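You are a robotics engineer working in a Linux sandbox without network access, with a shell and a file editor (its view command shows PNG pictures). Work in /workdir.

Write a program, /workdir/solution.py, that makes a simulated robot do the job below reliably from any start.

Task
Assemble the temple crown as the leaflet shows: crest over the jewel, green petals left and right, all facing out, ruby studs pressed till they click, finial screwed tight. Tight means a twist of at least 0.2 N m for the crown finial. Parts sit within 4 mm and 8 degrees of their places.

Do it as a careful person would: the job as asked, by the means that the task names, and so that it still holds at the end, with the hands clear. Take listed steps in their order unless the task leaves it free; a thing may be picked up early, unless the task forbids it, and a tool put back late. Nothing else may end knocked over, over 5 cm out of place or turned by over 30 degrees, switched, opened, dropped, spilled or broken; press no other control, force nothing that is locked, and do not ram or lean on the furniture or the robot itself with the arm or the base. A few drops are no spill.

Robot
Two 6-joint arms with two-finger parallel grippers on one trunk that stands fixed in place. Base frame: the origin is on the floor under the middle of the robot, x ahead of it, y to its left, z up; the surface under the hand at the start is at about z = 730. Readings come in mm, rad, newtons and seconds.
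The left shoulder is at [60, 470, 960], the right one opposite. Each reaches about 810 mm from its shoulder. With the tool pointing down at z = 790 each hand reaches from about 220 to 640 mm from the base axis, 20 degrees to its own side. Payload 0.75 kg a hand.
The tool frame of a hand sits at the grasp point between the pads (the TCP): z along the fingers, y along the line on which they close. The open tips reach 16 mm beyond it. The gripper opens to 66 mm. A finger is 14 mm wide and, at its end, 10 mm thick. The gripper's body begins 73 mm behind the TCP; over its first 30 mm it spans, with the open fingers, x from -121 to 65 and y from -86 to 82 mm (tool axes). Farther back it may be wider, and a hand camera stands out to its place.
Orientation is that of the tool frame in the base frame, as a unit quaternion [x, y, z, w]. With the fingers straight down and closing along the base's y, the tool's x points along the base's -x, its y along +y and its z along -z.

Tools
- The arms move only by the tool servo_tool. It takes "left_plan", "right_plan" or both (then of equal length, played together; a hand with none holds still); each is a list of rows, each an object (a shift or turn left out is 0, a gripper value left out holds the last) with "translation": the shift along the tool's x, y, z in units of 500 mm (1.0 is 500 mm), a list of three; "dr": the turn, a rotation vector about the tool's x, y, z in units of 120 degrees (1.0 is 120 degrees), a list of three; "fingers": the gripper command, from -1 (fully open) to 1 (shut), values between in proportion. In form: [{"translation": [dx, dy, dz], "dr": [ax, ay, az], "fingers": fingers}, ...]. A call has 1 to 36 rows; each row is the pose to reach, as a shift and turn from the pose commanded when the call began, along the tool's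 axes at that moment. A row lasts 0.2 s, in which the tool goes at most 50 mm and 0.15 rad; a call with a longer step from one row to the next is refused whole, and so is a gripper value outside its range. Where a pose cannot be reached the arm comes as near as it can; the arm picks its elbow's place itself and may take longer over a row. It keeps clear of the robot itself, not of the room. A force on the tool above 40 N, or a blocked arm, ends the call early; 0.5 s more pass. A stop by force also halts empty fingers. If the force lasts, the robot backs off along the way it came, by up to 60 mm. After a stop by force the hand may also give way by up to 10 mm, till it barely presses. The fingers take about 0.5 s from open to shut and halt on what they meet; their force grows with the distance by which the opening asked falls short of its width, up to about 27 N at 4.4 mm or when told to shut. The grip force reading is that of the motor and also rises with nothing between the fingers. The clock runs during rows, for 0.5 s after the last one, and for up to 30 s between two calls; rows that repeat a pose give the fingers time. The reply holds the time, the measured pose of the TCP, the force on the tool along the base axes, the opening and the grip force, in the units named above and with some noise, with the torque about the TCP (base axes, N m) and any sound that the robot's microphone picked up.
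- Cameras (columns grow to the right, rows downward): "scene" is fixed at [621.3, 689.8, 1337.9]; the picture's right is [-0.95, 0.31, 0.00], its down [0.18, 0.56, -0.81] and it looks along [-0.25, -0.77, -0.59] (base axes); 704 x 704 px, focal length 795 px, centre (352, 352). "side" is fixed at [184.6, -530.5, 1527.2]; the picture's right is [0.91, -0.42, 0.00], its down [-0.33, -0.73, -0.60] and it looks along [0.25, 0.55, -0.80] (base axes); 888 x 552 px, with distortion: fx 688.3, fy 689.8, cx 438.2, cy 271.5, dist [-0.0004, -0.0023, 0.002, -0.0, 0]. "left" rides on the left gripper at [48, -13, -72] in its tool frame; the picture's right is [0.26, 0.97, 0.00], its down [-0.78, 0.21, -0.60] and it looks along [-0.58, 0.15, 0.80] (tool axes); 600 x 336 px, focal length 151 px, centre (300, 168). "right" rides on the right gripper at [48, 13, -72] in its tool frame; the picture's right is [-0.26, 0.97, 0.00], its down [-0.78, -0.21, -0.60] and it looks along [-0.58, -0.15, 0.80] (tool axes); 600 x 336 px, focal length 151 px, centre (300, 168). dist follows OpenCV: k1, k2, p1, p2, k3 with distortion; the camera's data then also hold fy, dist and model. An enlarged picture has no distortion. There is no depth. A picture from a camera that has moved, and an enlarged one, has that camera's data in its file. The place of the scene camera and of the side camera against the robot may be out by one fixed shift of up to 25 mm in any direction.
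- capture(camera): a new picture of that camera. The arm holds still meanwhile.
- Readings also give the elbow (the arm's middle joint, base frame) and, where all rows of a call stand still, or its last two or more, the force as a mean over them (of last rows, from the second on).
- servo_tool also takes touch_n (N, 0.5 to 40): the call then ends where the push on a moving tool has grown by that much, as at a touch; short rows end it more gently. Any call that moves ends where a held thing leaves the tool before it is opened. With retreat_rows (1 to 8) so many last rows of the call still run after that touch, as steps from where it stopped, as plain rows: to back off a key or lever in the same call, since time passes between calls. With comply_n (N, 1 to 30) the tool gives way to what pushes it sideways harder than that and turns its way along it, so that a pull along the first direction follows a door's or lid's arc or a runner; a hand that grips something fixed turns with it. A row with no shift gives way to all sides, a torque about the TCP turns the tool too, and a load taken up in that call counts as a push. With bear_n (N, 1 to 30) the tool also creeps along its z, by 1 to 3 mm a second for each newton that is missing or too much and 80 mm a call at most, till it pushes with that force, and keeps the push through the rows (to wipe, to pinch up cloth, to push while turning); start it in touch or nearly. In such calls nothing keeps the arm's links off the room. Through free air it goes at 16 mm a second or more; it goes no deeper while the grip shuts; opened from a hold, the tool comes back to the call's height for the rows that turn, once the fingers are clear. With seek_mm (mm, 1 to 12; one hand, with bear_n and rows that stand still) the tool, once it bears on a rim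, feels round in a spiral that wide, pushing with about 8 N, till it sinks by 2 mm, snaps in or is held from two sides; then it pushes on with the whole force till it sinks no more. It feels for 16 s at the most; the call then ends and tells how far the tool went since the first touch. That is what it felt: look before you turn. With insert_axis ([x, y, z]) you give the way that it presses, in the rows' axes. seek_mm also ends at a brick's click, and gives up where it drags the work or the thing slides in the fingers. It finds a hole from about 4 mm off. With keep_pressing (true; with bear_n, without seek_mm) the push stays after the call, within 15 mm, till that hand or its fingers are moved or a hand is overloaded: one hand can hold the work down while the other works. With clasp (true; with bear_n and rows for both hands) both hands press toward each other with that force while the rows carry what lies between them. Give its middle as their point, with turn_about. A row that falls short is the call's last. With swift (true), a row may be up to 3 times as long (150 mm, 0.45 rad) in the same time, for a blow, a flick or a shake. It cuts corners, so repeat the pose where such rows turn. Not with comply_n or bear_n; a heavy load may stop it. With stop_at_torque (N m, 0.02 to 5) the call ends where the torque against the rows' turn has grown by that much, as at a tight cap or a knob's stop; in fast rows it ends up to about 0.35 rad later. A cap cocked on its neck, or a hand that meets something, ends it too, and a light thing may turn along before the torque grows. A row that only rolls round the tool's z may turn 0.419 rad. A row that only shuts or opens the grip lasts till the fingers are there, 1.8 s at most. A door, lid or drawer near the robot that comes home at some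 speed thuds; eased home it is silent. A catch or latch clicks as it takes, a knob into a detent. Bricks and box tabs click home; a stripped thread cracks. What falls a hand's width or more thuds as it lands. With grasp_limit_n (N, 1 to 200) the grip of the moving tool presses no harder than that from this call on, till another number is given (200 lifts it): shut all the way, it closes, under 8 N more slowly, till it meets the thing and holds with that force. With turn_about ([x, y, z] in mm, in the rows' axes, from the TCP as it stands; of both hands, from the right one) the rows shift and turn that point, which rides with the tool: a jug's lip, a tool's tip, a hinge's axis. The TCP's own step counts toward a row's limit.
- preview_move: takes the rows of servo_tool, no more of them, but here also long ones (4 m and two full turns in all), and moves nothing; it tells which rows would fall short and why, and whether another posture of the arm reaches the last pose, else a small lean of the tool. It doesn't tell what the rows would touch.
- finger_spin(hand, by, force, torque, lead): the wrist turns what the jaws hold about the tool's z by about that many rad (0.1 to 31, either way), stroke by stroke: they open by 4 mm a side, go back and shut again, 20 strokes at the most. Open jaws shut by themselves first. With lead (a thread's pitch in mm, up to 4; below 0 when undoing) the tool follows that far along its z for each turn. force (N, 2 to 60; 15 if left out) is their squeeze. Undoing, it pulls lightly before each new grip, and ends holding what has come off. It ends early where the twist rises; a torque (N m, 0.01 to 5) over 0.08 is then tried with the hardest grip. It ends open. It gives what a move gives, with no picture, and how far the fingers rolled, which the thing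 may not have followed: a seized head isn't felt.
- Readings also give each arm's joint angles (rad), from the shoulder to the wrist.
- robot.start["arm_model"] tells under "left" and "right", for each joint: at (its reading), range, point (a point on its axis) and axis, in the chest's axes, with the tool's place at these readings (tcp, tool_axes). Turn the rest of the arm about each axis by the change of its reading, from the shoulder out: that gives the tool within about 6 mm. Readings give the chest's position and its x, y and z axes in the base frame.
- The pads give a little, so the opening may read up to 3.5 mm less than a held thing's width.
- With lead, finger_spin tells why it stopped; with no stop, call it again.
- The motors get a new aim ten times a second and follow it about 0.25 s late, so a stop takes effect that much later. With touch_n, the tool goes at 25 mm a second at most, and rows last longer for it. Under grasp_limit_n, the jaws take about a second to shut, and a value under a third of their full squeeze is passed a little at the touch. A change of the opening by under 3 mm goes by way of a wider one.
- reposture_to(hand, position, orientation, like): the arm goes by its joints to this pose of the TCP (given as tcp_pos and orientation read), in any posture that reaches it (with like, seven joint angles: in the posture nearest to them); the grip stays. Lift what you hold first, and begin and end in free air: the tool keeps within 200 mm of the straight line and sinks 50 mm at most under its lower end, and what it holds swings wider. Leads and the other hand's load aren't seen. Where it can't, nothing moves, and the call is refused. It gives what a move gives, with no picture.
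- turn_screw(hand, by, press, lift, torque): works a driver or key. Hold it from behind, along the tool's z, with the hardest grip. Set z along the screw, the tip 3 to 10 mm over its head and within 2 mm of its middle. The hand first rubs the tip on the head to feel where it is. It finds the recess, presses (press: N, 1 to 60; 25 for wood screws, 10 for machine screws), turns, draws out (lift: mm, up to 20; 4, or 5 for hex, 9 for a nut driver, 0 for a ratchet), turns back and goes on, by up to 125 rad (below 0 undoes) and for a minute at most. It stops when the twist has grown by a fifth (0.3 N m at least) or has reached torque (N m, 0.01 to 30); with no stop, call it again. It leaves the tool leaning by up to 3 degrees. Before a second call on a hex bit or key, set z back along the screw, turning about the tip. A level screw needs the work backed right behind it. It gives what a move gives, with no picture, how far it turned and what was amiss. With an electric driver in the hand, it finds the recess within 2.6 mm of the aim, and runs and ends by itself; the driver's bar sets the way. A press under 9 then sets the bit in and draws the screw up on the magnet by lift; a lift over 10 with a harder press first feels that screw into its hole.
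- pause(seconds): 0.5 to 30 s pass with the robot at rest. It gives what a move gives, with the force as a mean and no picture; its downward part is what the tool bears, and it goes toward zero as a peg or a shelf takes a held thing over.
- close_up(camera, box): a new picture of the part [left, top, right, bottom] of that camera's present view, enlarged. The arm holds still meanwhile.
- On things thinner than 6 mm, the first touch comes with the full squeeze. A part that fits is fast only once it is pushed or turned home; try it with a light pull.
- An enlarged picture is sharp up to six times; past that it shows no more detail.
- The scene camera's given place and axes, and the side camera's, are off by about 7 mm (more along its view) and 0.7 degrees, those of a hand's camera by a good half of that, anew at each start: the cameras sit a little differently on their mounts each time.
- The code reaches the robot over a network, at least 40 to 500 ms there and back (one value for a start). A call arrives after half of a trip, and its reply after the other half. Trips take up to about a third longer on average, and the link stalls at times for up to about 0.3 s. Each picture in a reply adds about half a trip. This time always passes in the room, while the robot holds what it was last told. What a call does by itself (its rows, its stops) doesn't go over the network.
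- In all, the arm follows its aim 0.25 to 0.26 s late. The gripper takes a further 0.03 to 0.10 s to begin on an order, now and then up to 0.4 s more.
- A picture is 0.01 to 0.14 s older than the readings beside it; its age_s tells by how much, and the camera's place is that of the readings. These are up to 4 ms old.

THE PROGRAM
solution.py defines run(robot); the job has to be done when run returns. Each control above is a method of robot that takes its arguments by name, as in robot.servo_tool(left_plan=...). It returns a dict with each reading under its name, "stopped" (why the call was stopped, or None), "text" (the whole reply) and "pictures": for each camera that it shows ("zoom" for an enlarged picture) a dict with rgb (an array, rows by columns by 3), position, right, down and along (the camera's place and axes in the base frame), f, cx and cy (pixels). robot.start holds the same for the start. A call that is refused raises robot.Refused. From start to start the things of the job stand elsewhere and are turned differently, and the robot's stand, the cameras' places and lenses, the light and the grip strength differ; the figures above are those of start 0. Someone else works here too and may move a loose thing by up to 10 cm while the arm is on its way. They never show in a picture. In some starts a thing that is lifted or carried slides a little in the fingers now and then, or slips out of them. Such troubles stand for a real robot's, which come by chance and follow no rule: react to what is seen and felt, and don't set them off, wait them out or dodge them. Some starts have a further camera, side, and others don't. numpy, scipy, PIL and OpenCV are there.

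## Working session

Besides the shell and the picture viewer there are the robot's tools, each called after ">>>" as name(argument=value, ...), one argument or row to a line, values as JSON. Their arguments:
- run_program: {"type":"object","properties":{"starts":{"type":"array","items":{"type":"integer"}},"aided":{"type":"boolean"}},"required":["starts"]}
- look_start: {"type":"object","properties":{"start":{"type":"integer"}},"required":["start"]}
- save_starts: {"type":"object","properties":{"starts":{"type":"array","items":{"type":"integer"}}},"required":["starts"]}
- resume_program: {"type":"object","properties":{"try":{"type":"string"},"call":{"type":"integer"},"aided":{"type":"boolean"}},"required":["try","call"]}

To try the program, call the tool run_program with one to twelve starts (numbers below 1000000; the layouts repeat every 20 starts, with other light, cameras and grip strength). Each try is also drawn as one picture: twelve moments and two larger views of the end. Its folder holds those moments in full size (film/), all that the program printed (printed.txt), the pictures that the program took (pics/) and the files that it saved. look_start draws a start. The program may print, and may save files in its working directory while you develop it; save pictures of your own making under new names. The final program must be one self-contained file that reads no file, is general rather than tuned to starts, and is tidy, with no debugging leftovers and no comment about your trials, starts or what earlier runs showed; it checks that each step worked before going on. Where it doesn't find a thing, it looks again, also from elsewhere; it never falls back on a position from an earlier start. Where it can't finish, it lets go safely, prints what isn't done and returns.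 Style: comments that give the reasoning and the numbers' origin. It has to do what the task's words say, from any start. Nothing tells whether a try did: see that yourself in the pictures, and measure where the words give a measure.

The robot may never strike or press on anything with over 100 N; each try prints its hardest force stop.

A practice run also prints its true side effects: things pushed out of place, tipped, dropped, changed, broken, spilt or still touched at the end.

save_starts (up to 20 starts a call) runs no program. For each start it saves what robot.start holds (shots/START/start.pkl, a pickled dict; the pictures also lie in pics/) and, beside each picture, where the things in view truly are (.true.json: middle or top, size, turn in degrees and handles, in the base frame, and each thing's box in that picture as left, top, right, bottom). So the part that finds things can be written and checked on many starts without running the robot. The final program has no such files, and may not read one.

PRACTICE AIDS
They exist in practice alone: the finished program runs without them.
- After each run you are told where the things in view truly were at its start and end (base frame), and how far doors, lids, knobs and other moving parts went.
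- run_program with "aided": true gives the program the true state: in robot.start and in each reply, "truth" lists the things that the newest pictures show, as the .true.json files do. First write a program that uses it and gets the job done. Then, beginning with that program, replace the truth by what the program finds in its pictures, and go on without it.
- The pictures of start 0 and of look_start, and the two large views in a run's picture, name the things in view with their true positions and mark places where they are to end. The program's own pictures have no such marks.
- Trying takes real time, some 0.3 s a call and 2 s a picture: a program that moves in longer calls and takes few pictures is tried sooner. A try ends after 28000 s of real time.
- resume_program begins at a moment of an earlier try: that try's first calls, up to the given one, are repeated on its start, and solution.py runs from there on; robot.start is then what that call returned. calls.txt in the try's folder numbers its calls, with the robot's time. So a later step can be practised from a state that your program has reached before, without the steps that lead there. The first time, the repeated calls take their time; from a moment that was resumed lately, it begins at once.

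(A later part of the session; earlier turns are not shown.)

```bash
cd /workdir; cat src/e_hand.py src/f_arm.py
```

```text
# ---------------------------------------------------------------------------------------------
# The hand's shape in the tool frame, measured in pictures that each hand took of the other
# ---------------------------------------------------------------------------------------------

TIP = 16.0 * Z  # the middle of the fingertips' ends


def finger(side):
    """The finger on the +y or -y side when shut; the cuts are at z = 16, -35, -52 and -73."""
    tip, middle = TIP + box((-7.5, 8), (0, 5.5 * side), [0]), box((-22, 17), (3 * side, 25 * side), [-35])
    root = box((-29, 26), (3 * side, 28 * side), (-52, -73))
    return Shape([np.vstack([tip, middle]), np.vstack([middle, root])], blur=1.5)


FINGERS = {side: finger(side) for side in (1, -1)}
# The fingers' rail and its plate, the two camera housings, and the wrist.
HAND_BODY = Shape([box((-22, 22), (-86, 86), (-73, -105)), box((-36, 36), (-50, 50), (-95, -105)),
                   box((-121, -30), (-25, 25), (-93, -160)), box((30, 65), (-25, 25), (-70, -105)),
                   box((-40, 40), (-45, 45), (-100, -235))], spacing=5, blur=10)
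LINK = Shape([box((-35, 35), (-35, 35), (-30, 330))], spacing=15, blur=10)  # upper arm or forearm


def finger_points(width):
    return np.vstack([shape.points + side * width / 2 * Y for side, shape in FINGERS.items()])
# ---------------------------------------------------------------------------------------------
# The arms.  Link lengths and joint ranges are those of robot.start["arm_model"].
# ---------------------------------------------------------------------------------------------

UPPER_ARM, FOREARM, HAND = np.array([60.0, 0, 300]), 300.0, 199.7
# Joint angles that are used: inside the ranges, and away from a straight or folded elbow and from
# a straight wrist, where the arm follows badly.
LOWEST = np.array([-2.5, -0.65, 0.55, -2.6, 0.3, -2.9])
HIGHEST = np.array([2.5, 1.15, 2.5, 2.6, 2.1, 2.9])
# Friction lets each joint rest this far on either side of its aim (rad), as steps to and fro show.
PLAY = np.array([3, 11.5, 8, 1.5, 1.5, 4]) * 1e-3
CONTACT = 6.0  # N; in free air, friction reads less than that
STIFFNESS = np.array([100, 250, 200, 45, 80, 10]) * 1e3  # N mm for each rad that a joint is off its aim


def forward(q):
    """Tool poses in the shoulder's frame, for one or many sets of six joint angles."""
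    q = np.moveaxis(np.asarray(q, float), -1, 0)
    upper = rz(q[0]) @ ry(q[1])
    fore = upper @ ry(q[2])
    hand = fore @ rz(q[3]) @ ry(q[4]) @ rz(q[5])
    return pose(upper @ UPPER_ARM + fore[..., 2] * FOREARM + hand[..., 2] * HAND, hand)


def backward(T):
    """Joint angles with the elbow up; beyond the reach the elbow comes out straight."""
    wrist = T[..., :3, 3] - T[..., :3, 2] * HAND
    upper, crank = norm(UPPER_ARM), np.arctan2(UPPER_ARM[0], UPPER_ARM[2])
    bend = np.arccos(np.clip(((wrist ** 2).sum(-1) - upper ** 2 - FOREARM ** 2) / (2 * upper * FOREARM), -1, 1))
    waist = np.arctan2(wrist[..., 1], wrist[..., 0])
    shoulder = (np.arctan2(np.hypot(wrist[..., 0], wrist[..., 1]), wrist[..., 2]) - crank
                - np.arctan2(FOREARM * np.sin(bend), upper + FOREARM * np.cos(bend)))
    M = ry(-shoulder - bend - crank) @ rz(-waist) @ T[..., :3, :3]
    return np.stack([waist, shoulder, bend + crank, np.arctan2(M[..., 1, 2], M[..., 0, 2]),
                     np.arccos(np.clip(M[..., 2, 2], -1, 1)), np.arctan2(M[..., 2, 1], -M[..., 2, 0])], -1)


def slack(q):
    """How far the joints stay inside the angles that are used (rad); below 0 outside them."""
    return np.minimum(q - LOWEST, HIGHEST - q).min(-1)


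class Arm:
    """One arm with its hand camera.  Poses are true ones, in the tray frame; joint angles are as read."""

    # How far the joints' zeros (6), the shoulder's frame (6) and the camera's mount (6) may be off.
    DOUBT = np.r_[0.01, 0.01, 0.02, 0.05, 0.05, 0.05, [15] * 3, [0.01] * 3, [4] * 3, [0.007] * 3]

    def __init__(self, robot, side, tray):
        self.robot, self.side = robot, side
        self.shoulder = np.add(robot.start["chest position"], robot.start["arm_model"][side]["point"][1])
        self.root = inv(tray) @ pose(self.shoulder)
        self.errors, self.sightings, self.nudge = np.zeros(18), [], np.eye(4)
        self.opening, self.gripped, self.heard = 66.0, 0.0, []
        self.take(robot.start)
        # A picture tells the tool's pose too, by its camera's; the two readings differ by a fixed shift.
        self.whole = View(robot.start["pictures"][side])
        told = self.whole.told
        self.mount = pose([48.35, 12.8 if side == "right" else -12.8, -72.4], forward(self.q)[:3, :3].T @ told[:3, :3])
        self.bias = forward(self.q)[:3, 3] - (told @ inv(self.mount))[:3, 3]
        self.resume()
        self.adrift = False

    # --- readings and the calibrated model ---

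    def read(self, name):
        return self.reply[f"{self.side}_{name}"]

    def take(self, reply):
        self.reply = reply
        self.heard += re.findall(r"\w+", " ".join(re.findall("heard:(.*)", reply["text"])))
        self.q = backward(pose(self.read("tcp_pos") - self.shoulder,
                               Rotation.from_quat(self.read("orientation")).as_matrix()))

    @property
    def width(self):
        return self.read("gripper_width")

    @property
    def push(self):
        """The upward force on the tool (N); friction alone reads up to 3 going down and -5 going up."""
        return self.read("wrist_force")[2]

    @property
    def tool(self):
        return self.tool_at(self.q)

    T = tool  # as the carrier of what it holds

    @property
    def lens(self):
        """The camera's pose in the tool frame."""
        return self.mount @ small(self.errors[12:])

    def tool_at(self, q):
        return self.nudge @ self.root @ small(self.errors[6:12]) @ forward(q + self.errors[:6])

    def joints_for(self, T):
        return backward(inv(self.nudge @ self.root @ small(self.errors[6:12])) @ T) - self.errors[:6]

    def learn(self, view, information):
        """Fits the arm's errors to all views of the tray so far, of which this is the newest."""
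        # What the model can't follow: about 0.3 mm and 0.1 degrees at the tool.
        lever = np.eye(6)
        lever[:3, 3:] = np.cross(self.tool[:3, 3], np.eye(3)).T
        rest = lever @ np.linalg.inv(belief(0.3, 0.1)) @ lever.T
        weight = np.linalg.inv(np.linalg.inv(information) + rest)
        self.sightings.append((self.q, inv(view.T), np.linalg.cholesky(weight).T))
        q, tray, roots = (np.array(column) for column in zip(*self.sightings))

        def misfit(e):
            return gap(np.eye(4), self.root @ small(e[6:12]) @ forward(q + e[:6]) @ self.mount @ small(e[12:]) @ tray)

        def residuals(e):
            r = (roots @ misfit(e)[..., None])[..., 0]
            r /= (1 + (r ** 2).sum(1, keepdims=True) / 25) ** 0.25  # one bad fit mustn't spoil the rest
            return np.r_[r.ravel(), e / self.DOUBT]

        self.errors = least_squares(residuals, self.errors, x_scale=self.DOUBT, method="lm").x
        # That rest holds for poses near this one, so it is made up for until the next view.
        self.nudge = small(-rest @ weight @ misfit(self.errors)[-1])

    # --- pictures ---

    def picture(self, at=None, zoom=1):
        """A view from the hand camera, enlarged about the point `at`."""
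        whole = self.whole.at(self.tool @ self.lens)
        half = whole.size / zoom / 2
        middle = whole.size / 2 if at is None else np.clip(whole.project(at), half, whole.size - half)
        reply = self.robot.close_up(camera=self.side, box=np.r_[middle - half, middle + half].tolist())
        view = View(reply["pictures"]["zoom"])
        self.q = backward(shifted(view.told @ inv(self.mount), self.bias))
        view.T = self.tool @ self.lens
        return view

    def links(self, q):
        """The poses of the upper arm and of the forearm."""
        upper = self.root @ pose(R=rz(q[..., 0]) @ ry(q[..., 1]))
        return upper, upper @ pose(UPPER_ARM, ry(q[..., 2]))

    def solids(self, q, width):
        """The two fingers, the hand and the links at these joint angles."""
        tool = self.tool_at(q)
        fingers = [(self, shape, tool @ pose(side * width / 2 * Y)) for side, shape in FINGERS.items()]
        return fingers + [(self, HAND_BODY, tool)] + [(self, LINK, T) for T in self.links(q)]

    # --- moves ---

    def resume(self):
        """Takes the readings for the aim, after the robot has set that by itself."""
        self.aim = self.goal = self.q
        self.sag, self.edge, self.adrift = np.zeros(6), np.zeros(6), True

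    def anchor(self):
        """Makes the aim known again, in free air: rows only tell how far it is to move."""
        q = self.q
        try:
            self.take(self.robot.reposture_to(hand=self.side, position=self.read("tcp_pos"),
                                              orientation=self.read("orientation"), like=self.read("joint angles")))
        except self.robot.Refused:
            return
        self.resume()
        self.aim, self.goal, self.adrift = q, q, False

    def send(self, aims, **options):
        """Plays these aims for the joints, a row each; a row that would be too long is split."""
        aims = np.vstack([self.aim, aims])
        d = gap(forward(aims[:-1]), forward(aims[1:]))
        counts = np.maximum(np.linalg.norm(d[:, :3], axis=1) / 45, np.linalg.norm(d[:, 3:], axis=1) / 0.14) + 1
        aims = np.vstack([np.linspace(a, b, int(n) + 1)[1:] for a, b, n in zip(aims, aims[1:], counts)])
        for first in range(0, len(aims), 36):
            part = aims[first:first + 36]
            steps = gap(np.eye(4), inv(forward(self.aim)) @ forward(part))
            plan = [{"translation": (s[:3] / 500).tolist(), "dr": (s[3:] / (120 * DEG)).tolist(),
                     "fingers": float(np.clip(1 - self.opening / 33, -1, 1))} for s in steps]
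            self.take(self.robot.servo_tool(**{self.side + "_plan": plan}, **options))
            self.aim = part[-1]
            if self.reply["stopped"]:
                self.resume()
                return False
        return True

    def follow(self, goals, opening=None, **options):
        """Leads the joints through the goals, and makes up for sag and friction."""
        aims = []
        for goal in np.clip(goals, LOWEST - 0.1, HIGHEST + 0.05):
            self.edge = np.where(np.abs(goal - self.goal) > 1e-4, np.sign(goal - self.goal), self.edge)
            self.goal = goal
            aims.append(goal + self.sag + PLAY * self.edge)
        if opening is not None:
            self.opening = opening
        return self.send(aims, **options)

    def swing(self, corners, step=35.0, **options):
        """Goes through these joint angles, straight in joint space, and eases off at both ends."""
        corners = np.array([self.goal] + list(corners))
        fine = np.vstack([np.linspace(a, b, 30) for a, b in zip(corners, corners[1:])])
        T = forward(fine)
        d = gap(T[:-1], T[1:])
        # A row may go 50 mm and turn 0.15 rad; the rest is left for the change of friction.
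        cost = np.maximum(np.linalg.norm(d[:, :3], axis=1) / step, np.linalg.norm(d[:, 3:], axis=1) / 0.115)
        way = np.r_[0, np.cumsum(cost + 1e-9)]
        count = int(way[-1]) + 2
        at = np.interp(np.arange(1, count + 1), [0, 1, count - 1, count], [0, 0.5, count - 1.5, count - 1])
        goals = np.array([np.interp(at / (count - 1) * way[-1], way, column) for column in fine.T]).T
        return self.follow(goals, **options)

    def glide(self, T, step=10.0, rest=0, **options):
        """Goes straight to the pose T, at so many mm a row, and rests there for some rows."""
        start = self.tool_at(self.goal)
        d = gap(start, T)
        count = int(max(norm(d[:3]) / step, norm(d[3:]) / 0.1)) + 1
        along = np.minimum(np.arange(1, count + rest + 1) / count, 1)
        return self.follow([self.joints_for(between(start, T, t)) for t in along], **options)

    def grip(self, opening, **options):
        """Sets the fingers; the second row gives them time."""
        return self.follow([self.goal] * 2, opening, **options)

    def miss(self, T, point=(0, 0, 0)):
        """Where a point that rides with the tool is, from where it would be at the pose T."""
        return apply(self.tool, point) - apply(T, point)

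    def levers(self, point):
        """How a point that rides with the tool shifts (mm) and turns with each joint (6 x 6, for a rad)."""
        return gap(self.tool @ pose(point), self.tool_at(self.q + 1e-4 * np.eye(6)) @ pose(point)).T / 1e-4

    def steer(self, T, drop, point):
        """One step down the upright through the pose T, which also corrects the aim sideways."""
        level = shifted(T, self.miss(T, point)[2] * Z)
        here, goal = self.joints_for(level), self.joints_for(shifted(level, -drop * Z))
        # Each move strays by some 0.4 mm, so a small miss is only made up for in part.
        gain = np.interp(norm(self.miss(T, point)[:2]), [0.5, 2], [0.5, 0.9])
        wanted = step = goal - here + gain * (here - self.q)
        # Turning a joint back across its play is unsure by mm.  So where one of the stiff joints would
        # have to for a small step, it waits, as long as the others can stand in for it.
        levers = self.levers(point) * np.c_[[1, 1, 1, 20, 20, 20]]  # a degree counts as 0.35 mm
        waiting = np.zeros(6, bool)
        for joint in (1, 2, 0, 5, 1):
            if step[joint] * self.edge[joint] < 0 and abs(step[joint]) < 0.015:
                trial = waiting | (np.arange(6) == joint)
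                other = np.linalg.lstsq(levers * ~trial, levers @ wanted, rcond=1e-3)[0] * ~trial
                if norm(levers @ (other - wanted)) < 0.45:
                    waiting, step = trial, other
        edge = np.where(step != 0, np.sign(step), self.edge)
        aim = self.goal + self.sag + step + PLAY * edge
        self.goal, self.sag, self.edge = goal, aim - goal - PLAY * edge, edge
        if not self.send(np.linspace(self.aim, aim, int(drop / 8) + 2)[1:]):
            raise Trouble(f"the {self.side} hand was stopped on its way down")

    def descend(self, T, height, within, point=TIP):
        """Goes down through free air until that point is so high over where it is at the pose T, and
        no more than `within` aside.  The arm repeats to half a mm as long as it keeps going one way."""
        spare = 2
        for _ in range(25):
            miss, before = self.miss(T, point), (self.aim, self.goal, self.sag, self.edge)
            left = miss[2] - height
            if left > 0.4 + within / 2:
                self.steer(T, min(left, max(0.6 * left, 2.5 * within)), point)
            elif norm(miss[:2]) > within and left > -1.5 and spare:
                self.steer(T, 0, point)
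                spare -= 1
            else:
                return
            if self.push > CONTACT:  # steering on would only press harder, so the last step is taken back
                blocked = self.miss(T, point)[2] - height > 5
                aim, self.goal, self.sag, self.edge = before
                self.send([aim] * 2)
                if blocked:
                    raise Trouble(f"something is in the way of the {self.side} hand")
                return

    def reach(self, T, within):
        """Goes down to the pose T.  Now and then a step overshoots; then it is done again from higher up."""
        for _ in range(4):
            self.descend(T, 0, within)
            miss = self.miss(T, TIP)
            if abs(miss[2]) < 1.8 and norm(miss[:2]) < within + 1.2:
                return
            self.lift(14 - miss[2], 5)
        raise Trouble(f"the {self.side} hand doesn't get to its grip")

    def lift(self, height, step=15.0):
        """Raises the tool by so many mm as read, which may take a higher aim; False if it is held fast."""
        top = self.tool[2, 3] + height
        for _ in range(4):
            left = top - self.tool[2, 3]
            if left < 2.5:
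                break
            if not self.glide(shifted(self.tool_at(self.goal), left * Z), step) or self.push < -12:
                return False
        return True

    def settle(self):
        """Takes the height at which the tool is held up for its goal."""
        goal = self.tool_at(self.goal)
        self.goal = self.joints_for(shifted(goal, (self.tool[2, 3] - goal[2, 3]) * Z))

    def bear(self, force, point):
        """Bears down on what stops that point, with about so many N beyond the friction, by 2 N a row.

        A lower goal would push sideways as well, since the arm is softer in some ways than in others;
        so each joint's aim is moved by what its share of this force bends it."""
        self.settle()
        bend = -self.levers(point)[2] / STIFFNESS
        aim = self.goal + self.sag + PLAY * np.sign(bend) + force * bend
        self.edge = np.sign(bend)
        return self.send(np.linspace(self.aim, aim, int(abs(force - self.push) / 2) + 2)[1:])

    def relax(self):
        """Stops pushing, without moving: the aims go to the middle of the joints' play."""
        self.settle()
        self.edge = np.zeros(6)
        self.send([self.goal + self.sag] * 2)

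    def roll(self, angle, **options):
        """Turns the last joint to this angle, and keeps the aims of the others."""
        turn = (angle - self.goal[5]) * np.eye(6)[5]
        self.goal = self.goal + turn
        return self.send(np.linspace(self.aim, self.aim + turn, int(abs(turn[5]) / 0.13) + 2)[1:], **options)
```

```bash
cd /workdir; cat src/g_parts.py src/h_plan.py
```

```text
# ---------------------------------------------------------------------------------------------
# The parts, measured in close-ups.  A part's origin is where it bears when assembled.
# ---------------------------------------------------------------------------------------------

def hole(x, y, z, radius=3.5):
    return circle(np.array([x, y, z]), radius, 14, ANY)


def grip(point, R, overlap):
    """Tool pose with the axes R whose fingertips reach so far beyond a point."""
    return pose(point - R @ (TIP - overlap * Z), R)


class Kind:
    """A sort of part.  grips: (tool pose in the part's frame, width there) for each way to hold it.
    turns: in how many yaws it looks the same, 36 standing for any.  tilts: the angles about its y
    at which it rests on level ground."""

    def __init__(self, name, shape, grips, turns=1, tilts=(0,)):
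        self.name, self.shape = name, shape
        self.grips, self.widths = (np.array(column) for column in zip(*grips))
        self.turns = pose(R=rz(np.arange(turns) * 2 * np.pi / turns))
        self.stances = [rz(yaw * DEG) @ ry(tilt * DEG) for tilt in tilts
                        for yaw in range(0, 360 if tilt % 180 else 360 // turns, 15)]

    def held(self, grip, width):
        """The same kind with no other grip than this."""
        return Kind(self.name, self.shape, [(grip, width)], len(self.turns))


def blade(half_width, height):
    """The pointed outline that the petals and the crest share."""
    return plate(np.array([(0.7, 0), (0.92, 0.15), (1, 0.35), (0.9, 0.55), (0.66, 0.72), (0, 1)]) * [half_width, height])


def leaf(name, pieces, height, edges):
    """A flat part with its face toward -x and a 14 x 15 mm tab.  It is held by its faces at this
    height; one that lies flat is held by its edges, at this (height, width)."""
    grips = [(grip(height * Z, leaning(yaw, lean), 3), 4.0)
             for yaw in (-90 * DEG, 90 * DEG) for lean in np.arange(-45, 46, 7.5) * DEG]
    grips += [(grip(edges[0] * Z, leaning(yaw, lean), 1.2), edges[1])
              for yaw in (0, np.pi) for lean in (-90 * DEG, 90 * DEG)]
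    return Kind(name, Shape(pieces + [plate([(5.5, -15), (7, -13.5), (7, 0)])], spacing=1.2), grips, 1, (90, -90))


def across(height, width, overlap, yaws=(0,), rise=0.0):
    """Grips across a round part's axis, from all sides; `rise` keeps a leaning tip's corner up."""
    return [(grip((height + rise * abs(np.sin(lean))) * Z, leaning(yaw * DEG, lean), overlap), width)
            for yaw in yaws for lean in np.arange(-180, 180, 7.5) * DEG]


def off_centre(grips, mm):
    """Adds steep grips with the fingers so far out to the side that they lean to, for tight places."""
    return grips + [(T @ pose(side * mm * X), width) for T, width in grips for side in (1, -1)
                    if T[2, 2] < -np.cos(16 * DEG) and side * T[2, 0] < 0.01]


def bead(name, profile, overlap, rise=0.0, tilts=(0, 180)):
    """A tier or ring with a 7 mm hole down its middle, held where it is widest."""
    radius, height = max(profile)
    shape = Shape([lathe(profile)], np.vstack([hole(0, 0, 0), hole(0, 0, profile[-1][1])]))
    return Kind(name, shape, across(height, 2 * radius, overlap, rise=rise), 36, tilts)


STUD_CIRCLE, WIDE_SHOULDER = 33.0, 38.0
STUD_HOLES = STUD_CIRCLE * heading(np.arange(30, 360, 60) * DEG) + WIDE_SHOULDER * Z
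BASE = Kind("base", Shape([lathe([(62, 0), (62, BASE_TOP)], 60), lathe([(3, BASE_TOP), (3, SPINDLE_TOP)], 16)],
                          SLOT_MOUTHS), across(20, 124, 5))
# The leaves are held above their jewels, which end 24 mm (petals) and 32 mm (crest) over the tab.
RED_PETAL = leaf("red petal", [blade(18, 46)], 33, (16, 36))
GREEN_PETAL = leaf("green petal", [blade(18, 46)], 33, (16, 36))
CREST = leaf("crest", [blade(19, 68)], 41, (23, 38))
HALO = leaf("halo", [plate([(48.5 * np.sin(a), 92.5 - 48.5 * np.cos(a)) for a in np.arange(0, 181, 10) * DEG]),
                     plate([(9, 0), (9, 50)])], 105, (30, 18))
WIDE_TIER = Kind("wide tier",
                 Shape([lathe([(44.7, 0), (45.1, 20), (44.5, 34), (42.7, WIDE_SHOULDER)], 60),
                        lathe([(20, WIDE_SHOULDER), (20, 56)])],
                       np.vstack([hole(0, 0, 56)] + [hole(*p, 4.0) for p in STUD_HOLES])),
                 [g for g in across(49, 40, 5, range(0, 60, 10)) if g[0][2, 2] < -0.6], 6)
ROUND_TIER = bead("round tier", [(19.3, 0), (25.5, 9), (27.2, 14), (27.25, 17.5), (26.1, 23), (23.2, 28), (18, 32)], 8)
RING = bead("beaded ring", [(19.3, 0), (21, 3.5), (21.6, 6.5), (21, 9.5), (19.3, 13)], 3, 4, [0])  # the same both ways up
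SMALL_TIER = bead("small tier", [(17.3, 0), (19.1, 5), (19.8, 10), (19.5, 15), (18, 20), (15.2, 24), (12.1, 27)], 5)
STUD = Kind("ruby stud", Shape([lathe([(6.5, 0), (6.5, 8.5)], 20), lathe([(5.5, 8.5), (5.5, 10.5), (3, 13.3)], 20),
                                lathe([(2.5, -7), (2.5, 0)], 12)], spacing=1.0),
            off_centre(across(7.5, 13, 3.5, rise=5), 3.5), 36, [90])
FINIAL = Kind("finial", Shape([lathe([(13, 0), (13, 12.5)], 30),
                               lathe([(6, 12.5), (10.3, 16.5), (11.5, 21.5), (10.3, 26.5), (5, 31)], 30),
                               lathe([(7, 31), (7, 32), (4, 34)], 20), lathe([(4, 34), (3.4, 39), (0.3, 45.5)], 16)],
                              spacing=1.5), across(9, 26, 3.5, rise=4), 36, (0, 100))
LEAVES, BEADS = (RED_PETAL, GREEN_PETAL, CREST, HALO), (ROUND_TIER, RING, SMALL_TIER)
# Points on what is red or green on a face: the petals' enamel, and the jewels of crest and base.
ENAMEL = np.array([[-2, -10, 16], [-2, 10, 16], [-2, 0, 31], [-2, -5, 7], [-2, 5, 7]], float)
FACES = {RED_PETAL: ENAMEL, GREEN_PETAL: ENAMEL, CREST: box([-3.5], (-1.5, 0, 1.5), (24.5, 27.5)),
         BASE: box([-65], (-2, 0, 2), (16, 20))}
RUBY = box((-3, -1, 1, 3), (-3, -1, 1, 3), [10.5])  # points inside a stud's stone
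HALF_TURN = pose(R=rz(np.pi))


class Place:
    """Where a part can sit: its pose on a carrier (None for the tray), how deep it goes in to get
    there, and how far the tool may lean from the upright there."""

    def __init__(self, on, seat, depth=0.0, lean=53 * DEG):
        self.on, self.seat, self.depth, self.lean = on, seat, depth, lean
        self.origin = self  # stays with the copies that differ only in yaw, or by a measurement

    def turned(self, turn):
        other = copy.copy(self)
        other.seat = self.seat @ turn
        return other

    @property
    def T(self):
        return self.seat if self.on is None else self.on.T @ self.seat


class Thing:
    """A part and where it is, or was before it got lost; one in a hand has that arm for a carrier."""

    def __init__(self, kind, place):
        self.kind, self.shape, self.place, self.lost = kind, kind.shape, place, place is None
        self.hold = None   # the grip by which it was taken last
        self.haunts = []   # the places that it may have dropped into, if it has left the fingers
        self.fast = False  # whether it has snapped in, or is screwed tight

    @property
    def T(self):
        return self.place.T

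    @property
    def middle(self):
        return apply(self.T, self.shape.middle)

    def move(self, T):
        """Notes that it is at the pose T, on the same carrier."""
        self.place = copy.copy(self.place)
        self.place.seat = T if self.place.on is None else inv(self.place.on.T) @ T

    def rides_on(self, other):
        on = self.place and self.place.on
        return on is other or isinstance(on, Thing) and on.rides_on(other)


def in_rack(x, y, z, depth):
    return Place(None, pose([x, y, z]), depth)


PETAL_RACKS = [in_rack(x, y, 20, 15) for y in (-150, -220, -290) for x in (-50, 20)]
CREST_RACK, HALO_STAND = in_rack(100, -160, 20, 15), in_rack(175, -275, 20, 35)
STUD_RACKS = [in_rack(x, y, 12, 7) for x in (180, 130) for y in (-50, 0, 50)]
# ---------------------------------------------------------------------------------------------
# Room to move.  Hands come to the work straight from above, so a map of heights tells it all.
# ---------------------------------------------------------------------------------------------

def placed_pieces(shape, T):
    return [(apply(T, corners), planes @ inv(T)) for corners, planes in zip(shape.pieces, shape.planes)]


class Relief:
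    """The heights of all that stands about, a pixel to the mm."""

    CORNER, SIZE = np.array([-330, -660]), np.array([800, 1320])

    def __init__(self, solids, ground=None):
        """solids: (shape, pose) of all that stands on another relief or on the table."""
        height = np.full(self.SIZE, TABLE, np.float32) if ground is None else ground.height.copy()
        for corners, planes in (piece for solid in solids for piece in placed_pieces(*solid)):
            low = np.clip(corners.min(0)[:2] - self.CORNER, 0, self.SIZE).astype(int)
            high = np.clip(corners.max(0)[:2] - self.CORNER + 2, 0, self.SIZE).astype(int)
            area = np.s_[low[0]:high[0], low[1]:high[1]]
            xy = np.moveaxis(np.mgrid[area], 0, -1) + self.CORNER
            bottom, top = passage(planes, np.dstack([xy, 0 * xy[..., 0]]), Z)
            height[area] = np.maximum(height[area], np.where(bottom < top, top, TABLE))
        self.height, self.grown = height, {}

    def widened(self, margin):
        if margin not in self.grown:
            disc = cv2.getStructuringElement(cv2.MORPH_ELLIPSE, (2 * margin + 1,) * 2)
            self.grown[margin] = cv2.dilate(np.ceil(self.height).astype(np.int16), disc).ravel()
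        return self.grown[margin]

    def cells(self, T, points):
        """The map's cells under the points at each of the poses T, and the points' heights."""
        P = T[:, :3, :3].astype(np.float32) @ points.T.astype(np.float32) + T[:, :3, 3:].astype(np.float32)
        i, j = (np.clip(P[:, k] - self.CORNER[k] + 0.5, 0, self.SIZE[k] - 1).astype(np.int32) for k in (0, 1))
        return i * self.SIZE[1] + j, P[:, 2]

    def under(self, T, points):
        return self.height.ravel()[self.cells(T, points)[0]]

    def rise(self, T, points, margins):
        """How far the points at each of the poses T must rise to be clear by each sideways margin."""
        cells, heights = self.cells(T, points)
        return np.array([(self.widened(margin)[cells] - heights).max(1) for margin in margins])

    def squeeze(self, T, width):
        """The cost of having the hand at the poses T: 0 with 6 mm around the fingers, inf where it hits."""
        fingers = self.rise(T, finger_points(width), (1, 2, 3, 4, 6)) < 0
        body = self.rise(T, HAND_BODY.points, (4, 6, 8, 11, 15)) < -6
        return np.array([np.inf, 8, 4, 2, 1, 0])[(fingers & body).sum(0)]


class Passage:
    """Tells where an arm is free to travel, with its fingers so far open and the points of its load."""

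    # On its way the arm strays by up to a cm sideways and sags by up to 15 mm.  The narrower
    # margins do only near the ends of a route.
    ASIDE, BELOW = (15, 8, 4, 2), np.array([22, 12, 6, 2])

    def __init__(self, arm, relief, width, loads):
        self.arm, self.relief = arm, relief
        self.points = np.vstack([finger_points(width)[::3], HAND_BODY.points] + loads)

    def headroom(self, T):
        """How far the hand must rise from the pose T to travel freely."""
        return self.relief.rise(T[None], self.points, self.ASIDE[:1])[0, 0] + self.BELOW[0] + 1

    def grade(self, q):
        """How many of the margins hand and forearm keep at these joint angles."""
        rise = np.maximum(self.relief.rise(self.arm.tool_at(q), self.points, self.ASIDE),
                          self.relief.rise(self.arm.links(q)[1], LINK.points, self.ASIDE))
        return (rise < -self.BELOW[:, None]).sum(0)

    def route(self, start, goal):
        """The joint angles at the corners of a free route, found among random ones near the straight one."""
        ends = np.array([start, goal])
        spots, grades = self.arm.tool_at(ends)[:, :3, 3], self.grade(ends)

        def free(q):
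            near = np.linalg.norm(self.arm.tool_at(q)[:, None, :3, 3] - spots, axis=-1) < 50
            return self.grade(q) >= np.where(near, grades, len(self.ASIDE)).min(1)

        def length(step):
            return np.linalg.norm(step * [500, 500, 400, 250, 250, 150], axis=-1)

        rng = np.random.default_rng(0)
        along = np.clip(rng.uniform(-0.3, 1.3, (400, 1)), 0, 1)
        aside = rng.normal(size=(400, 6)) * [0.15, 0.3, 0.3, 0.3, 0.3, 0.2] * rng.uniform(0, 1.3, (400, 1))
        nodes = np.clip(start + along * (goal - start) + aside, LOWEST, HIGHEST)
        nodes = np.vstack([ends, nodes[free(nodes)]])
        cost = length(nodes[:, None] - nodes) + 30
        # Only the legs of the shortest route are checked; a blocked one is struck out.
        for _ in range(1500):
            lengths, before = dijkstra(cost, indices=1, return_predecessors=True)
            if np.isinf(lengths[0]):
                break
            route = [0]
            while route[-1] != 1:
                route.append(before[route[-1]])
            for i, j in zip(route, route[1:]):
                if not free(np.linspace(nodes[i], nodes[j], int(cost[i, j] / 6))).all():
                    cost[i, j] = cost[j, i] = np.inf
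                    break
            else:
                return nodes[route[1:]]
        raise Trouble(f"there is no free way for the {self.arm.side} arm")


def furniture(tray):
    """The mat, the racks, the slanted leaflet beyond them, the corner's walls, and the robot's own platform."""
    pieces = [np.vstack([box((268, 470), (-400, 400), [TABLE]), box((418, 470), (-400, 400), [240])]),
              box((-330, 470), (-660, -640), (TABLE, 900)), box((460, 470), (-660, 660), (TABLE, 900)),
              apply(inv(tray), box((-100, 175), (-700, 700), (700, 808)))]
    return Relief([(shape, pose()) for shape in [Shape(pieces, spacing=100), SLAB] + RACK_SHAPES])


def opening_for(width, spare):
    return np.minimum(width + spare, 66.0)


# How much wider than a part the fingers open to take and to leave it, and how much room they need
# to put it: it does no harm if they brush something as they open.
TAKING, LEAVING, PUTTING = 14.0, 7.0, 3.5


class Access:
    """The cheapest yaw in which each arm can hold a part by each of its grips at a place.

    cost and turn have a row for each arm and a column for each grip."""

    def __init__(self, arms, relief, kind, place, spare):
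        self.place = place
        T = place.T @ kind.turns[None] @ kind.grips[:, None]
        tilt = np.arccos(np.clip(-T[..., 2, 2], -1, 1))
        # The joints need room where the part sits, and where it has come clear.
        lifted = shifted(T, (place.depth + 25) * Z)
        room = np.array([np.minimum(slack(arm.joints_for(T)), slack(arm.joints_for(lifted))) for arm in arms])
        usable = (room > 0) & (tilt < place.lean)
        cost = np.full(tilt.shape, np.inf)
        for width in np.unique(kind.widths):
            these = usable.any(0) & (kind.widths == width)[:, None]
            if these.any():
                cost[these] = relief.squeeze(T[these], opening_for(width, spare))
        cost = cost + (tilt / (45 * DEG)) ** 2 + 3 * ramp(room, 0.3, 0) ** 2 - 0.3 * np.minimum(room, 0.8)
        cost[~usable] = np.inf
        cost[[arm is place.on for arm in arms]] = np.inf
        self.cost, self.turn = cost.min(-1), cost.argmin(-1)


def best_carry(source, target):
    """The cheapest (cost, arm's index, grip's index) that serves at both places."""
    cost = source.cost + target.cost
    return (cost.min(),) + np.unravel_index(cost.argmin(), cost.shape)
```

```bash
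cd /workdir; cat src/i_room.py src/j_finder.py
```

```text
# ---------------------------------------------------------------------------------------------
# The room as the program knows it: cameras, arms and things, and moves through the free air
# ---------------------------------------------------------------------------------------------

# Someone may put a loose part down anywhere, so the hands travel over the highest of them.
ANYTHING_LOOSE = Shape([box((-200, 260), (-450, 550), (TABLE, 45))], spacing=100)


class Room:
    def __init__(self, robot):
        self.robot, self.rng = robot, np.random.default_rng(0)
        scene, fit = find_tray(View(robot.start["pictures"]["scene"]))
        if fit.share < 0.25:
            raise Trouble("the tray isn't in sight")
        seen = scene.told @ inv(scene.T)
        tray = pose([seen[0, 3], seen[1, 3], MAT_HEIGHT], rz(rotvec(seen[:3, :3])[2]))
        self.furniture, self.last_relief = furniture(tray), (None, None)
        self.arms = [Arm(robot, side, tray) for side in ("left", "right")]
        self.base = Thing(BASE, Place(None, pose()))
        self.things = [self.base]
        self.offering = None  # the arm that holds a thing up for the other to take
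        self.cameras = {"scene": scene}
        if "side" in robot.start["pictures"]:
            side = View(robot.start["pictures"]["side"])
            self.cameras["side"] = side.at(inv(tray) @ side.told)
        self.rests = {arm: self.resting_place(arm) for arm in self.arms}

    def other(self, arm):
        return self.arms[arm is self.arms[0]]

    def nearer_arm(self, at):
        return min(self.arms, key=lambda arm: norm(arm.root[:3, 3] - at))

    def held_by(self, arm):
        return [thing for thing in self.things if not thing.lost and thing.place.on is arm]

    def relief(self, *but, more=()):
        """The heights of the furniture, of the things but those and the held ones, and of more solids."""
        solids = [(thing.shape, thing.T) for thing in self.things
                  if thing not in but and not thing.lost and not isinstance(thing.place.on, Arm)] + list(more)
        key = b"".join(T.tobytes() for _, T in solids)
        if key != self.last_relief[0]:
            self.last_relief = key, Relief(solids, self.furniture)
        return self.last_relief[1]

    def parked(self, arm):
        return np.abs(arm.goal - self.rests[arm]).max() < 0.1

    # --- moves ---

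    def passage(self, arm, opening=None):
        loads = [apply(thing.place.seat, thing.shape.points[::3]) for thing in self.held_by(arm)]
        more = [(ANYTHING_LOOSE, pose())]
        more += [(thing.shape, thing.T) for thing in self.things if thing.lost and thing.place and thing.place.depth]
        if self.offering is self.other(arm):
            more += [solid[1:] for solid in self.offering.solids(self.offering.q, self.offering.width)]
            more += [(thing.shape, thing.T) for thing in self.held_by(self.offering)]
        return Passage(arm, self.relief(more=more), max(arm.width, opening or 0), loads)

    def clear_height(self, arm, T, least, opening=None):
        """The height over the pose T from which the hand can travel, or as near to it as the arm reaches."""
        heights = np.linspace(0, max(self.passage(arm, opening).headroom(T), least), 30)
        room = slack(arm.joints_for(shifted(T, np.outer(heights, Z))))
        return heights[np.cumprod(room >= min(room[0], 0) - 0.02).sum() - 1]

    def rise(self, arm, least=0.0):
        arm.lift(self.clear_height(arm, arm.tool, least))

    def travel(self, arm, q, opening=None):
        """Takes the hand over all that stands about, to these joint angles."""
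        if arm.adrift:
            arm.anchor()
        if not arm.swing(self.passage(arm, opening).route(arm.goal, q), opening=opening):
            raise Trouble(f"the {arm.side} arm was stopped on its way")

    def hover(self, arm, T, least, opening=None):
        """Brings the hand over the pose T, the other arm having made way."""
        if self.offering is not self.other(arm):
            self.park(self.other(arm))
        self.travel(arm, arm.joints_for(shifted(T, self.clear_height(arm, T, least, opening) * Z)), opening)

    def resting_place(self, arm):
        """Joint angles off to the arm's side at which it hides least of the tray from the fixed cameras."""
        outward = 1 if arm.side == "left" else -1
        spots = np.vstack([box(range(-100, 240, 60), range(-300, 480, 60), [20]),
                           box(range(-60, 61, 30), range(-60, 61, 30), (40, 100, 160))])

        def hidden(q):
            return sum(np.any([shape.hides(T, view.eye, spots) for _, shape, T in arm.solids(q, 66)], 0).sum()
                       for view in self.cameras.values()) + 20 * abs(q[0])

        rests = np.array([[outward * waist, shoulder, elbow, 0, 1.4, 0] for waist in (-0.1, 0.1, 0.5, 0.9, 1.3)
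                          for shoulder, elbow in ((-0.45, 1.8), (0.1, 1.35))])
        return min(rests[self.passage(arm).grade(rests) == len(Passage.ASIDE)], key=hidden)

    def park(self, arm):
        if not self.parked(arm):
            self.travel(arm, self.rests[arm])

    # --- pictures ---

    def solids(self, seer=None):
        solids = [(thing, thing.shape, thing.T) for thing in self.things if not thing.lost]
        solids += [(TRAY, shape, pose()) for shape in RACK_SHAPES + [SLAB]]
        for arm in self.arms:
            solids += arm.solids(arm.q, arm.width)[:2 if arm is seer else None]  # its own body is behind it
        return solids

    def look(self, arm, at=None, zoom=1):
        view = arm.picture(at, zoom)
        view.solids = self.solids(arm)
        return view

    def look_close(self, arm, at, radius):
        """The hand camera's picture of all within this radius of a point."""
        distance = norm(at - (arm.tool @ arm.lens)[:3, 3])
        return self.look(arm, at, np.clip(arm.whole.size[1] / 2 * distance / radius / arm.whole.f, 1, 6))

    def watch(self, name, at=None, radius=None):
        """A fixed camera's picture, of all within a radius of a point if these are given."""
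        whole = self.cameras[name]
        half = middle = whole.size / 2
        if at is not None:
            half = half * np.clip(radius * whole.f / norm(at - whole.eye) / half.min(), 1 / 6, 1)
            middle = np.clip(whole.project(at), half, whole.size - half)
        reply = self.robot.close_up(camera=name, box=np.r_[middle - half, middle + half].tolist())
        view = View(reply["pictures"]["zoom"], whole.T)
        view.solids = self.solids()
        return view

    def watchers(self, at, radius, but=()):
        """Close-ups from those fixed cameras that have a free view of some of this region."""
        spots = at + radius * box(*[(-0.4, 0.4)] * 3)
        names = []
        for name, whole in self.cameras.items():
            whole.solids = self.solids()
            if whole.shows(spots, but).sum() >= 3:
                names.append(name)
        return [self.watch(name, at, radius) for name in names]

    # --- calibration ---

    def calibrate(self):
        """Each arm looks at the tray from several sides; the fixed cameras' places are set right, too."""
        for arm, aside in zip(self.arms, ([60, 200, 10], [60, -130, 20])):
            for attempt in range(12):
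                done = len(arm.sightings)
                at = np.array(aside if attempt % 2 else [30, 0, 30], float)
                self.look_from_above(arm, at, 300, lowest=SPINDLE_TOP + 65)
                # The readings are up to 6 degrees off at first, and good to a degree after three views.
                doubt = np.arange(-12, 13, 2) if done < 1 else np.arange(-6, 7, 2) if done < 3 else [0]
                whole = self.look(arm)
                cameras = [turned(whole.T, DEG * np.array(w), arm.tool[:3, 3]) for w in itertools.product(doubt, repeat=3)]
                found, _ = search_tray(whole, np.array(cameras), True)
                views = [found, self.look(arm, at, 2.5).at(found.T)]
                fit = fit_outline(views, lambda eye: tray_outline(eye, True), pose(), [4, 3, 2, 2], belief(30, 10), [self.base, TRAY])
                if fit.share > 0.5 and fit.hits > 120:
                    arm.learn(found.at(inv(fit.T) @ found.T), fit.information)
                if len(arm.sightings) == 5:
                    break
            else:
                raise Trouble(f"the {arm.side} hand's camera doesn't make out the tray")
        self.park(self.arms[1])
        for name, whole in list(self.cameras.items()):
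            cameras = np.array([shifted(whole.T, d) for d in box(*[range(-40, 41, 5)] * 2, [-20, 0, 20])])
            found, _ = search_tray(self.watch(name), cameras, True)
            self.cameras[name] = whole.at(found.T)
            views = [found, self.watch(name, np.array([60.0, -60, 20]), 170)]
            fit = fit_outline(views, lambda eye: tray_outline(eye, True), pose(), [4, 3, 2, 2], belief(30, 10), [self.base, TRAY])
            self.cameras[name] = whole.at(inv(fit.T) @ found.T)
            if fit.share < 0.5 or fit.hits < 120:
                del self.cameras[name]

    def look_from_above(self, arm, at, distance, slant=(0, 60), lowest=0.0):
        """Takes the hand camera to a random place with a free view of a point: so far from it, and
        between these angles from the upright.  The hand stays if it has no such place."""
        self.park(self.other(arm))
        passage, solids = self.passage(arm, 66), [solid for solid in self.solids() if solid[0] is not arm]
        toward = np.arctan2(*(at - arm.root[:3, 3])[1::-1])
        for _ in range(2000):
            yaw, lean, roll = self.rng.uniform([-60, -45, -150], [60, 15, 150]) * DEG
            R = rz(toward + yaw) @ ry(lean) @ rz(roll) @ np.diag([-1.0, 1, -1])
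            camera = pose(R=R) @ arm.lens
            eye = at - camera[:3, 2] * distance * self.rng.uniform(0.85, 1.15)
            T = pose(eye - camera[:3, 3], R)
            q = arm.joints_for(T)
            if (slant[0] < np.arccos(-camera[2, 2]) / DEG < slant[1] and T[2, 3] > lowest and slack(q) > 0.1
                    and passage.grade(q[None])[0] == len(Passage.ASIDE)
                    and not any(shape.hides(S, eye, between(pose(at), pose(eye), 0.15)[None, :3, 3]) for _, shape, S in solids)):
                return self.travel(arm, q, 66)

    def take_bearings(self, arm, at):
        """Adds a view of the racks and the mat's border from where the hand is to the arm's calibration."""
        view, fit = fit_tray(self.look(arm, at, 1.5), [5, 3, 2, 2], prior=belief(5, 2))
        if fit.share > 0.5 and fit.hits > 30:
            arm.learn(view, fit.information)
# ---------------------------------------------------------------------------------------------
# Measuring things whose places are roughly known
# ---------------------------------------------------------------------------------------------

# Of an outline in the right place 0.7 to 0.95 lies on edges, and of one in a wrong place under 0.45.
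# The crown's many edges hide one another: it gives from 0.47 where it is, and up to 0.33 elsewhere.
GOOD_FIT, SOME_FIT, CROWN_FIT = 0.6, 0.48, 0.38
# The fingers centre and square what they hold; it can slide, and swing about their closing line.
IN_HAND = belief([2, 0.6, 2], [1.5, 4, 1.5])
ON_THE_MAT = belief([3, 3, 0.1], [0.05, 0.05, 3])
ON_THE_SPINDLE = belief([0.6, 0.6, 0.2], [0.1, 0.1, 4])


def grid(x, y, step):
    """Points on the level 0, in rows along y."""
    return np.stack(np.meshgrid(np.arange(*x, step), np.arange(*y, step), [0.0], indexing="ij"), -1)[:, :, 0]


def around(T, mm, degrees, step):
    """Poses on a level with T, shifted and turned about the upright by up to so much."""
    turns = pose(T[:3, 3], rz(np.arange(-degrees, degrees + 0.1, step) * DEG) @ T[:3, :3])
    return shifted(turns, grid((-mm, mm + 0.1), (-mm, mm + 0.1), step).reshape(-1, 1, 3)).reshape(-1, 4, 4)


def at_rest(T):
    """Information for a part that rests at about this pose: on level ground its height and tilt are known."""
    level = abs(T[2, 2]) > np.cos(2 * DEG)
    return belief([4, 4, 0.3], [0.3, 0.3, 8]) if level else belief([4, 4, 2], 6)


def joint_outline(things):
    """The outline of things that move as one, in the frame of the first."""
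    seats = [inv(things[0].T) @ thing.T for thing in things]
    known = {}

    def outline(eye):
        key = (eye / (0.03 * norm(eye))).round().tobytes()  # it hardly changes within two degrees
        if key not in known:
            parts = []
            for thing, seat in zip(things, seats):
                E = placed(seat, thing.shape.outline(apply(inv(seat), eye)))
                for other, other_seat in zip(things, seats):
                    if other is not thing:
                        E = E[~other.shape.hides(other_seat, eye, E[:, :3])]
                parts.append(E)
            known[key] = np.vstack(parts)
        return known[key]

    return outline


class Finder(Room):
    def with_riders(self, carrier):
        return [carrier] + [thing for thing in self.things if not thing.lost and thing.rides_on(carrier)]

    def crown(self):
        return self.with_riders(self.base)

    def seek(self, things, views, poses, step, prior, tries=2):
        """The best of these poses for things that move as one; of two that look alike, the nearer."""
        way = np.linalg.norm(gap(things[0].T, poses) * [1, 1, 1, 20, 20, 20], axis=1)
        edges = Edges(views, things[0].middle, step, things)
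        return edges.locate(joint_outline(things), poses, prior, tries, 0.03 * way / max(way.max(), 1))

    def measure_crown(self, views):
        """Follows the base, which slides on the mat, and the wide tier, which turns on the spindle."""
        fit = self.seek(self.crown(), views, around(self.base.T, 10, 10, 2.0), 2.0, lambda T: ON_THE_MAT, 1)
        if fit.sought < 60:
            return
        if fit.share < CROWN_FIT:
            self.base.lost = True
            raise Trouble("the base isn't where it was")
        self.base.move(fit.T)
        for tier in [thing for thing in self.crown() if thing.kind is WIDE_TIER]:
            fit = self.seek(self.with_riders(tier), views, around(tier.T, 0, 28, 2.0), 1.2, lambda T: ON_THE_SPINDLE, 1)
            if fit.sought > 60 and fit.share > CROWN_FIT:
                tier.move(fit.T)

    def measure_in_hand(self, arm, thing, views):
        """Finds how the thing sits in the fingers, also after it has swung or slid in them."""
        pads = arm.tool @ pose(TIP - 4 * Z)
        slips = pose(box(range(-10, 11, 2), [0], range(-6, 15, 2))[:, None], ry(np.arange(-48, 49, 4) * DEG))
        poses = pads @ slips.reshape(-1, 4, 4) @ inv(pads) @ thing.T
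        fit, slipped = (self.seek([thing], views, these, 2.0, lambda T: belief_for(T, IN_HAND, pads), tries)
                        for these, tries in ((thing.T[None], 1), (poses, 3)))
        if slipped.hits > 1.15 * fit.hits:  # among so many poses, one fits a little better by chance
            fit = slipped
        if fit.sought > 20 and fit.share > SOME_FIT:
            thing.move(fit.T)

    def seen_in_place(self, thing, views, enough=SOME_FIT):
        """Whether the views show a plugged-in thing in its place; None if that place is out of sight."""
        if thing.kind is STUD:
            # Its gold hardly stands out on a wooden rack.  The log of red over green is up to 0.5 on
            # wood and metal, and from 0.63 on a ruby, but for the facets that glint.
            P = apply(thing.T, RUBY)
            reds = np.concatenate([view.tints(P[None])[0, view.shows(P, [thing]), 0] for view in views])
            if len(reds) > 3 and np.percentile(reds, 70) > 0.57:
                return True
        fit = verdict(views, thing.shape.outline, thing.T, [thing])
        self.noted_verdict(thing, fit, views)
        return fit.share > enough if fit.sought > 20 else None

    def is_there(self, thing, views):
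        if thing.rides_on(self.base):
            self.measure_crown(views)
        return self.seen_in_place(thing, views)

    def confirm(self, arm, thing):
        """Looks whether the thing is there, before taking it.  One that is plugged in is where its place
        is, so only the others are measured: a leaf that shows its edge gives a worse pose than its rack."""
        view = self.look_close(arm, thing.middle, 1.5 * thing.shape.radius + (40 if thing.rides_on(self.base) else 15))
        self.note([view], thing)
        if thing.rides_on(self.base):
            self.measure_crown([view])
        if thing.place.depth:
            there = self.seen_in_place(thing, [view], 0.36)
        else:
            if isinstance(thing.place.on, Arm):
                poses = np.vstack([around(shifted(thing.T, z * Z), 6, 0, 2.0) for z in range(-10, 5, 2)])
                fit = self.seek([thing], [view], poses, 2.0, lambda T: belief(3, 4))
            else:
                poses = around(thing.T, 10, 0 if len(thing.kind.turns) == 36 and abs(thing.T[2, 2]) > 0.5 else 10, 2.0)
                fit = self.seek([thing], [view], poses, 2.0, lambda T: belief([3, 3, 0.5], [1, 1, 3]))
            there = fit.share > SOME_FIT if fit.sought > 20 else None
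            if there:
                thing.move(fit.T)
        if not there and there is not None:  # where the fingers hide it, they will tell
            thing.lost = not isinstance(thing.place.on, Arm)
            raise Trouble(f"the {thing.kind.name} isn't where it should be")
```

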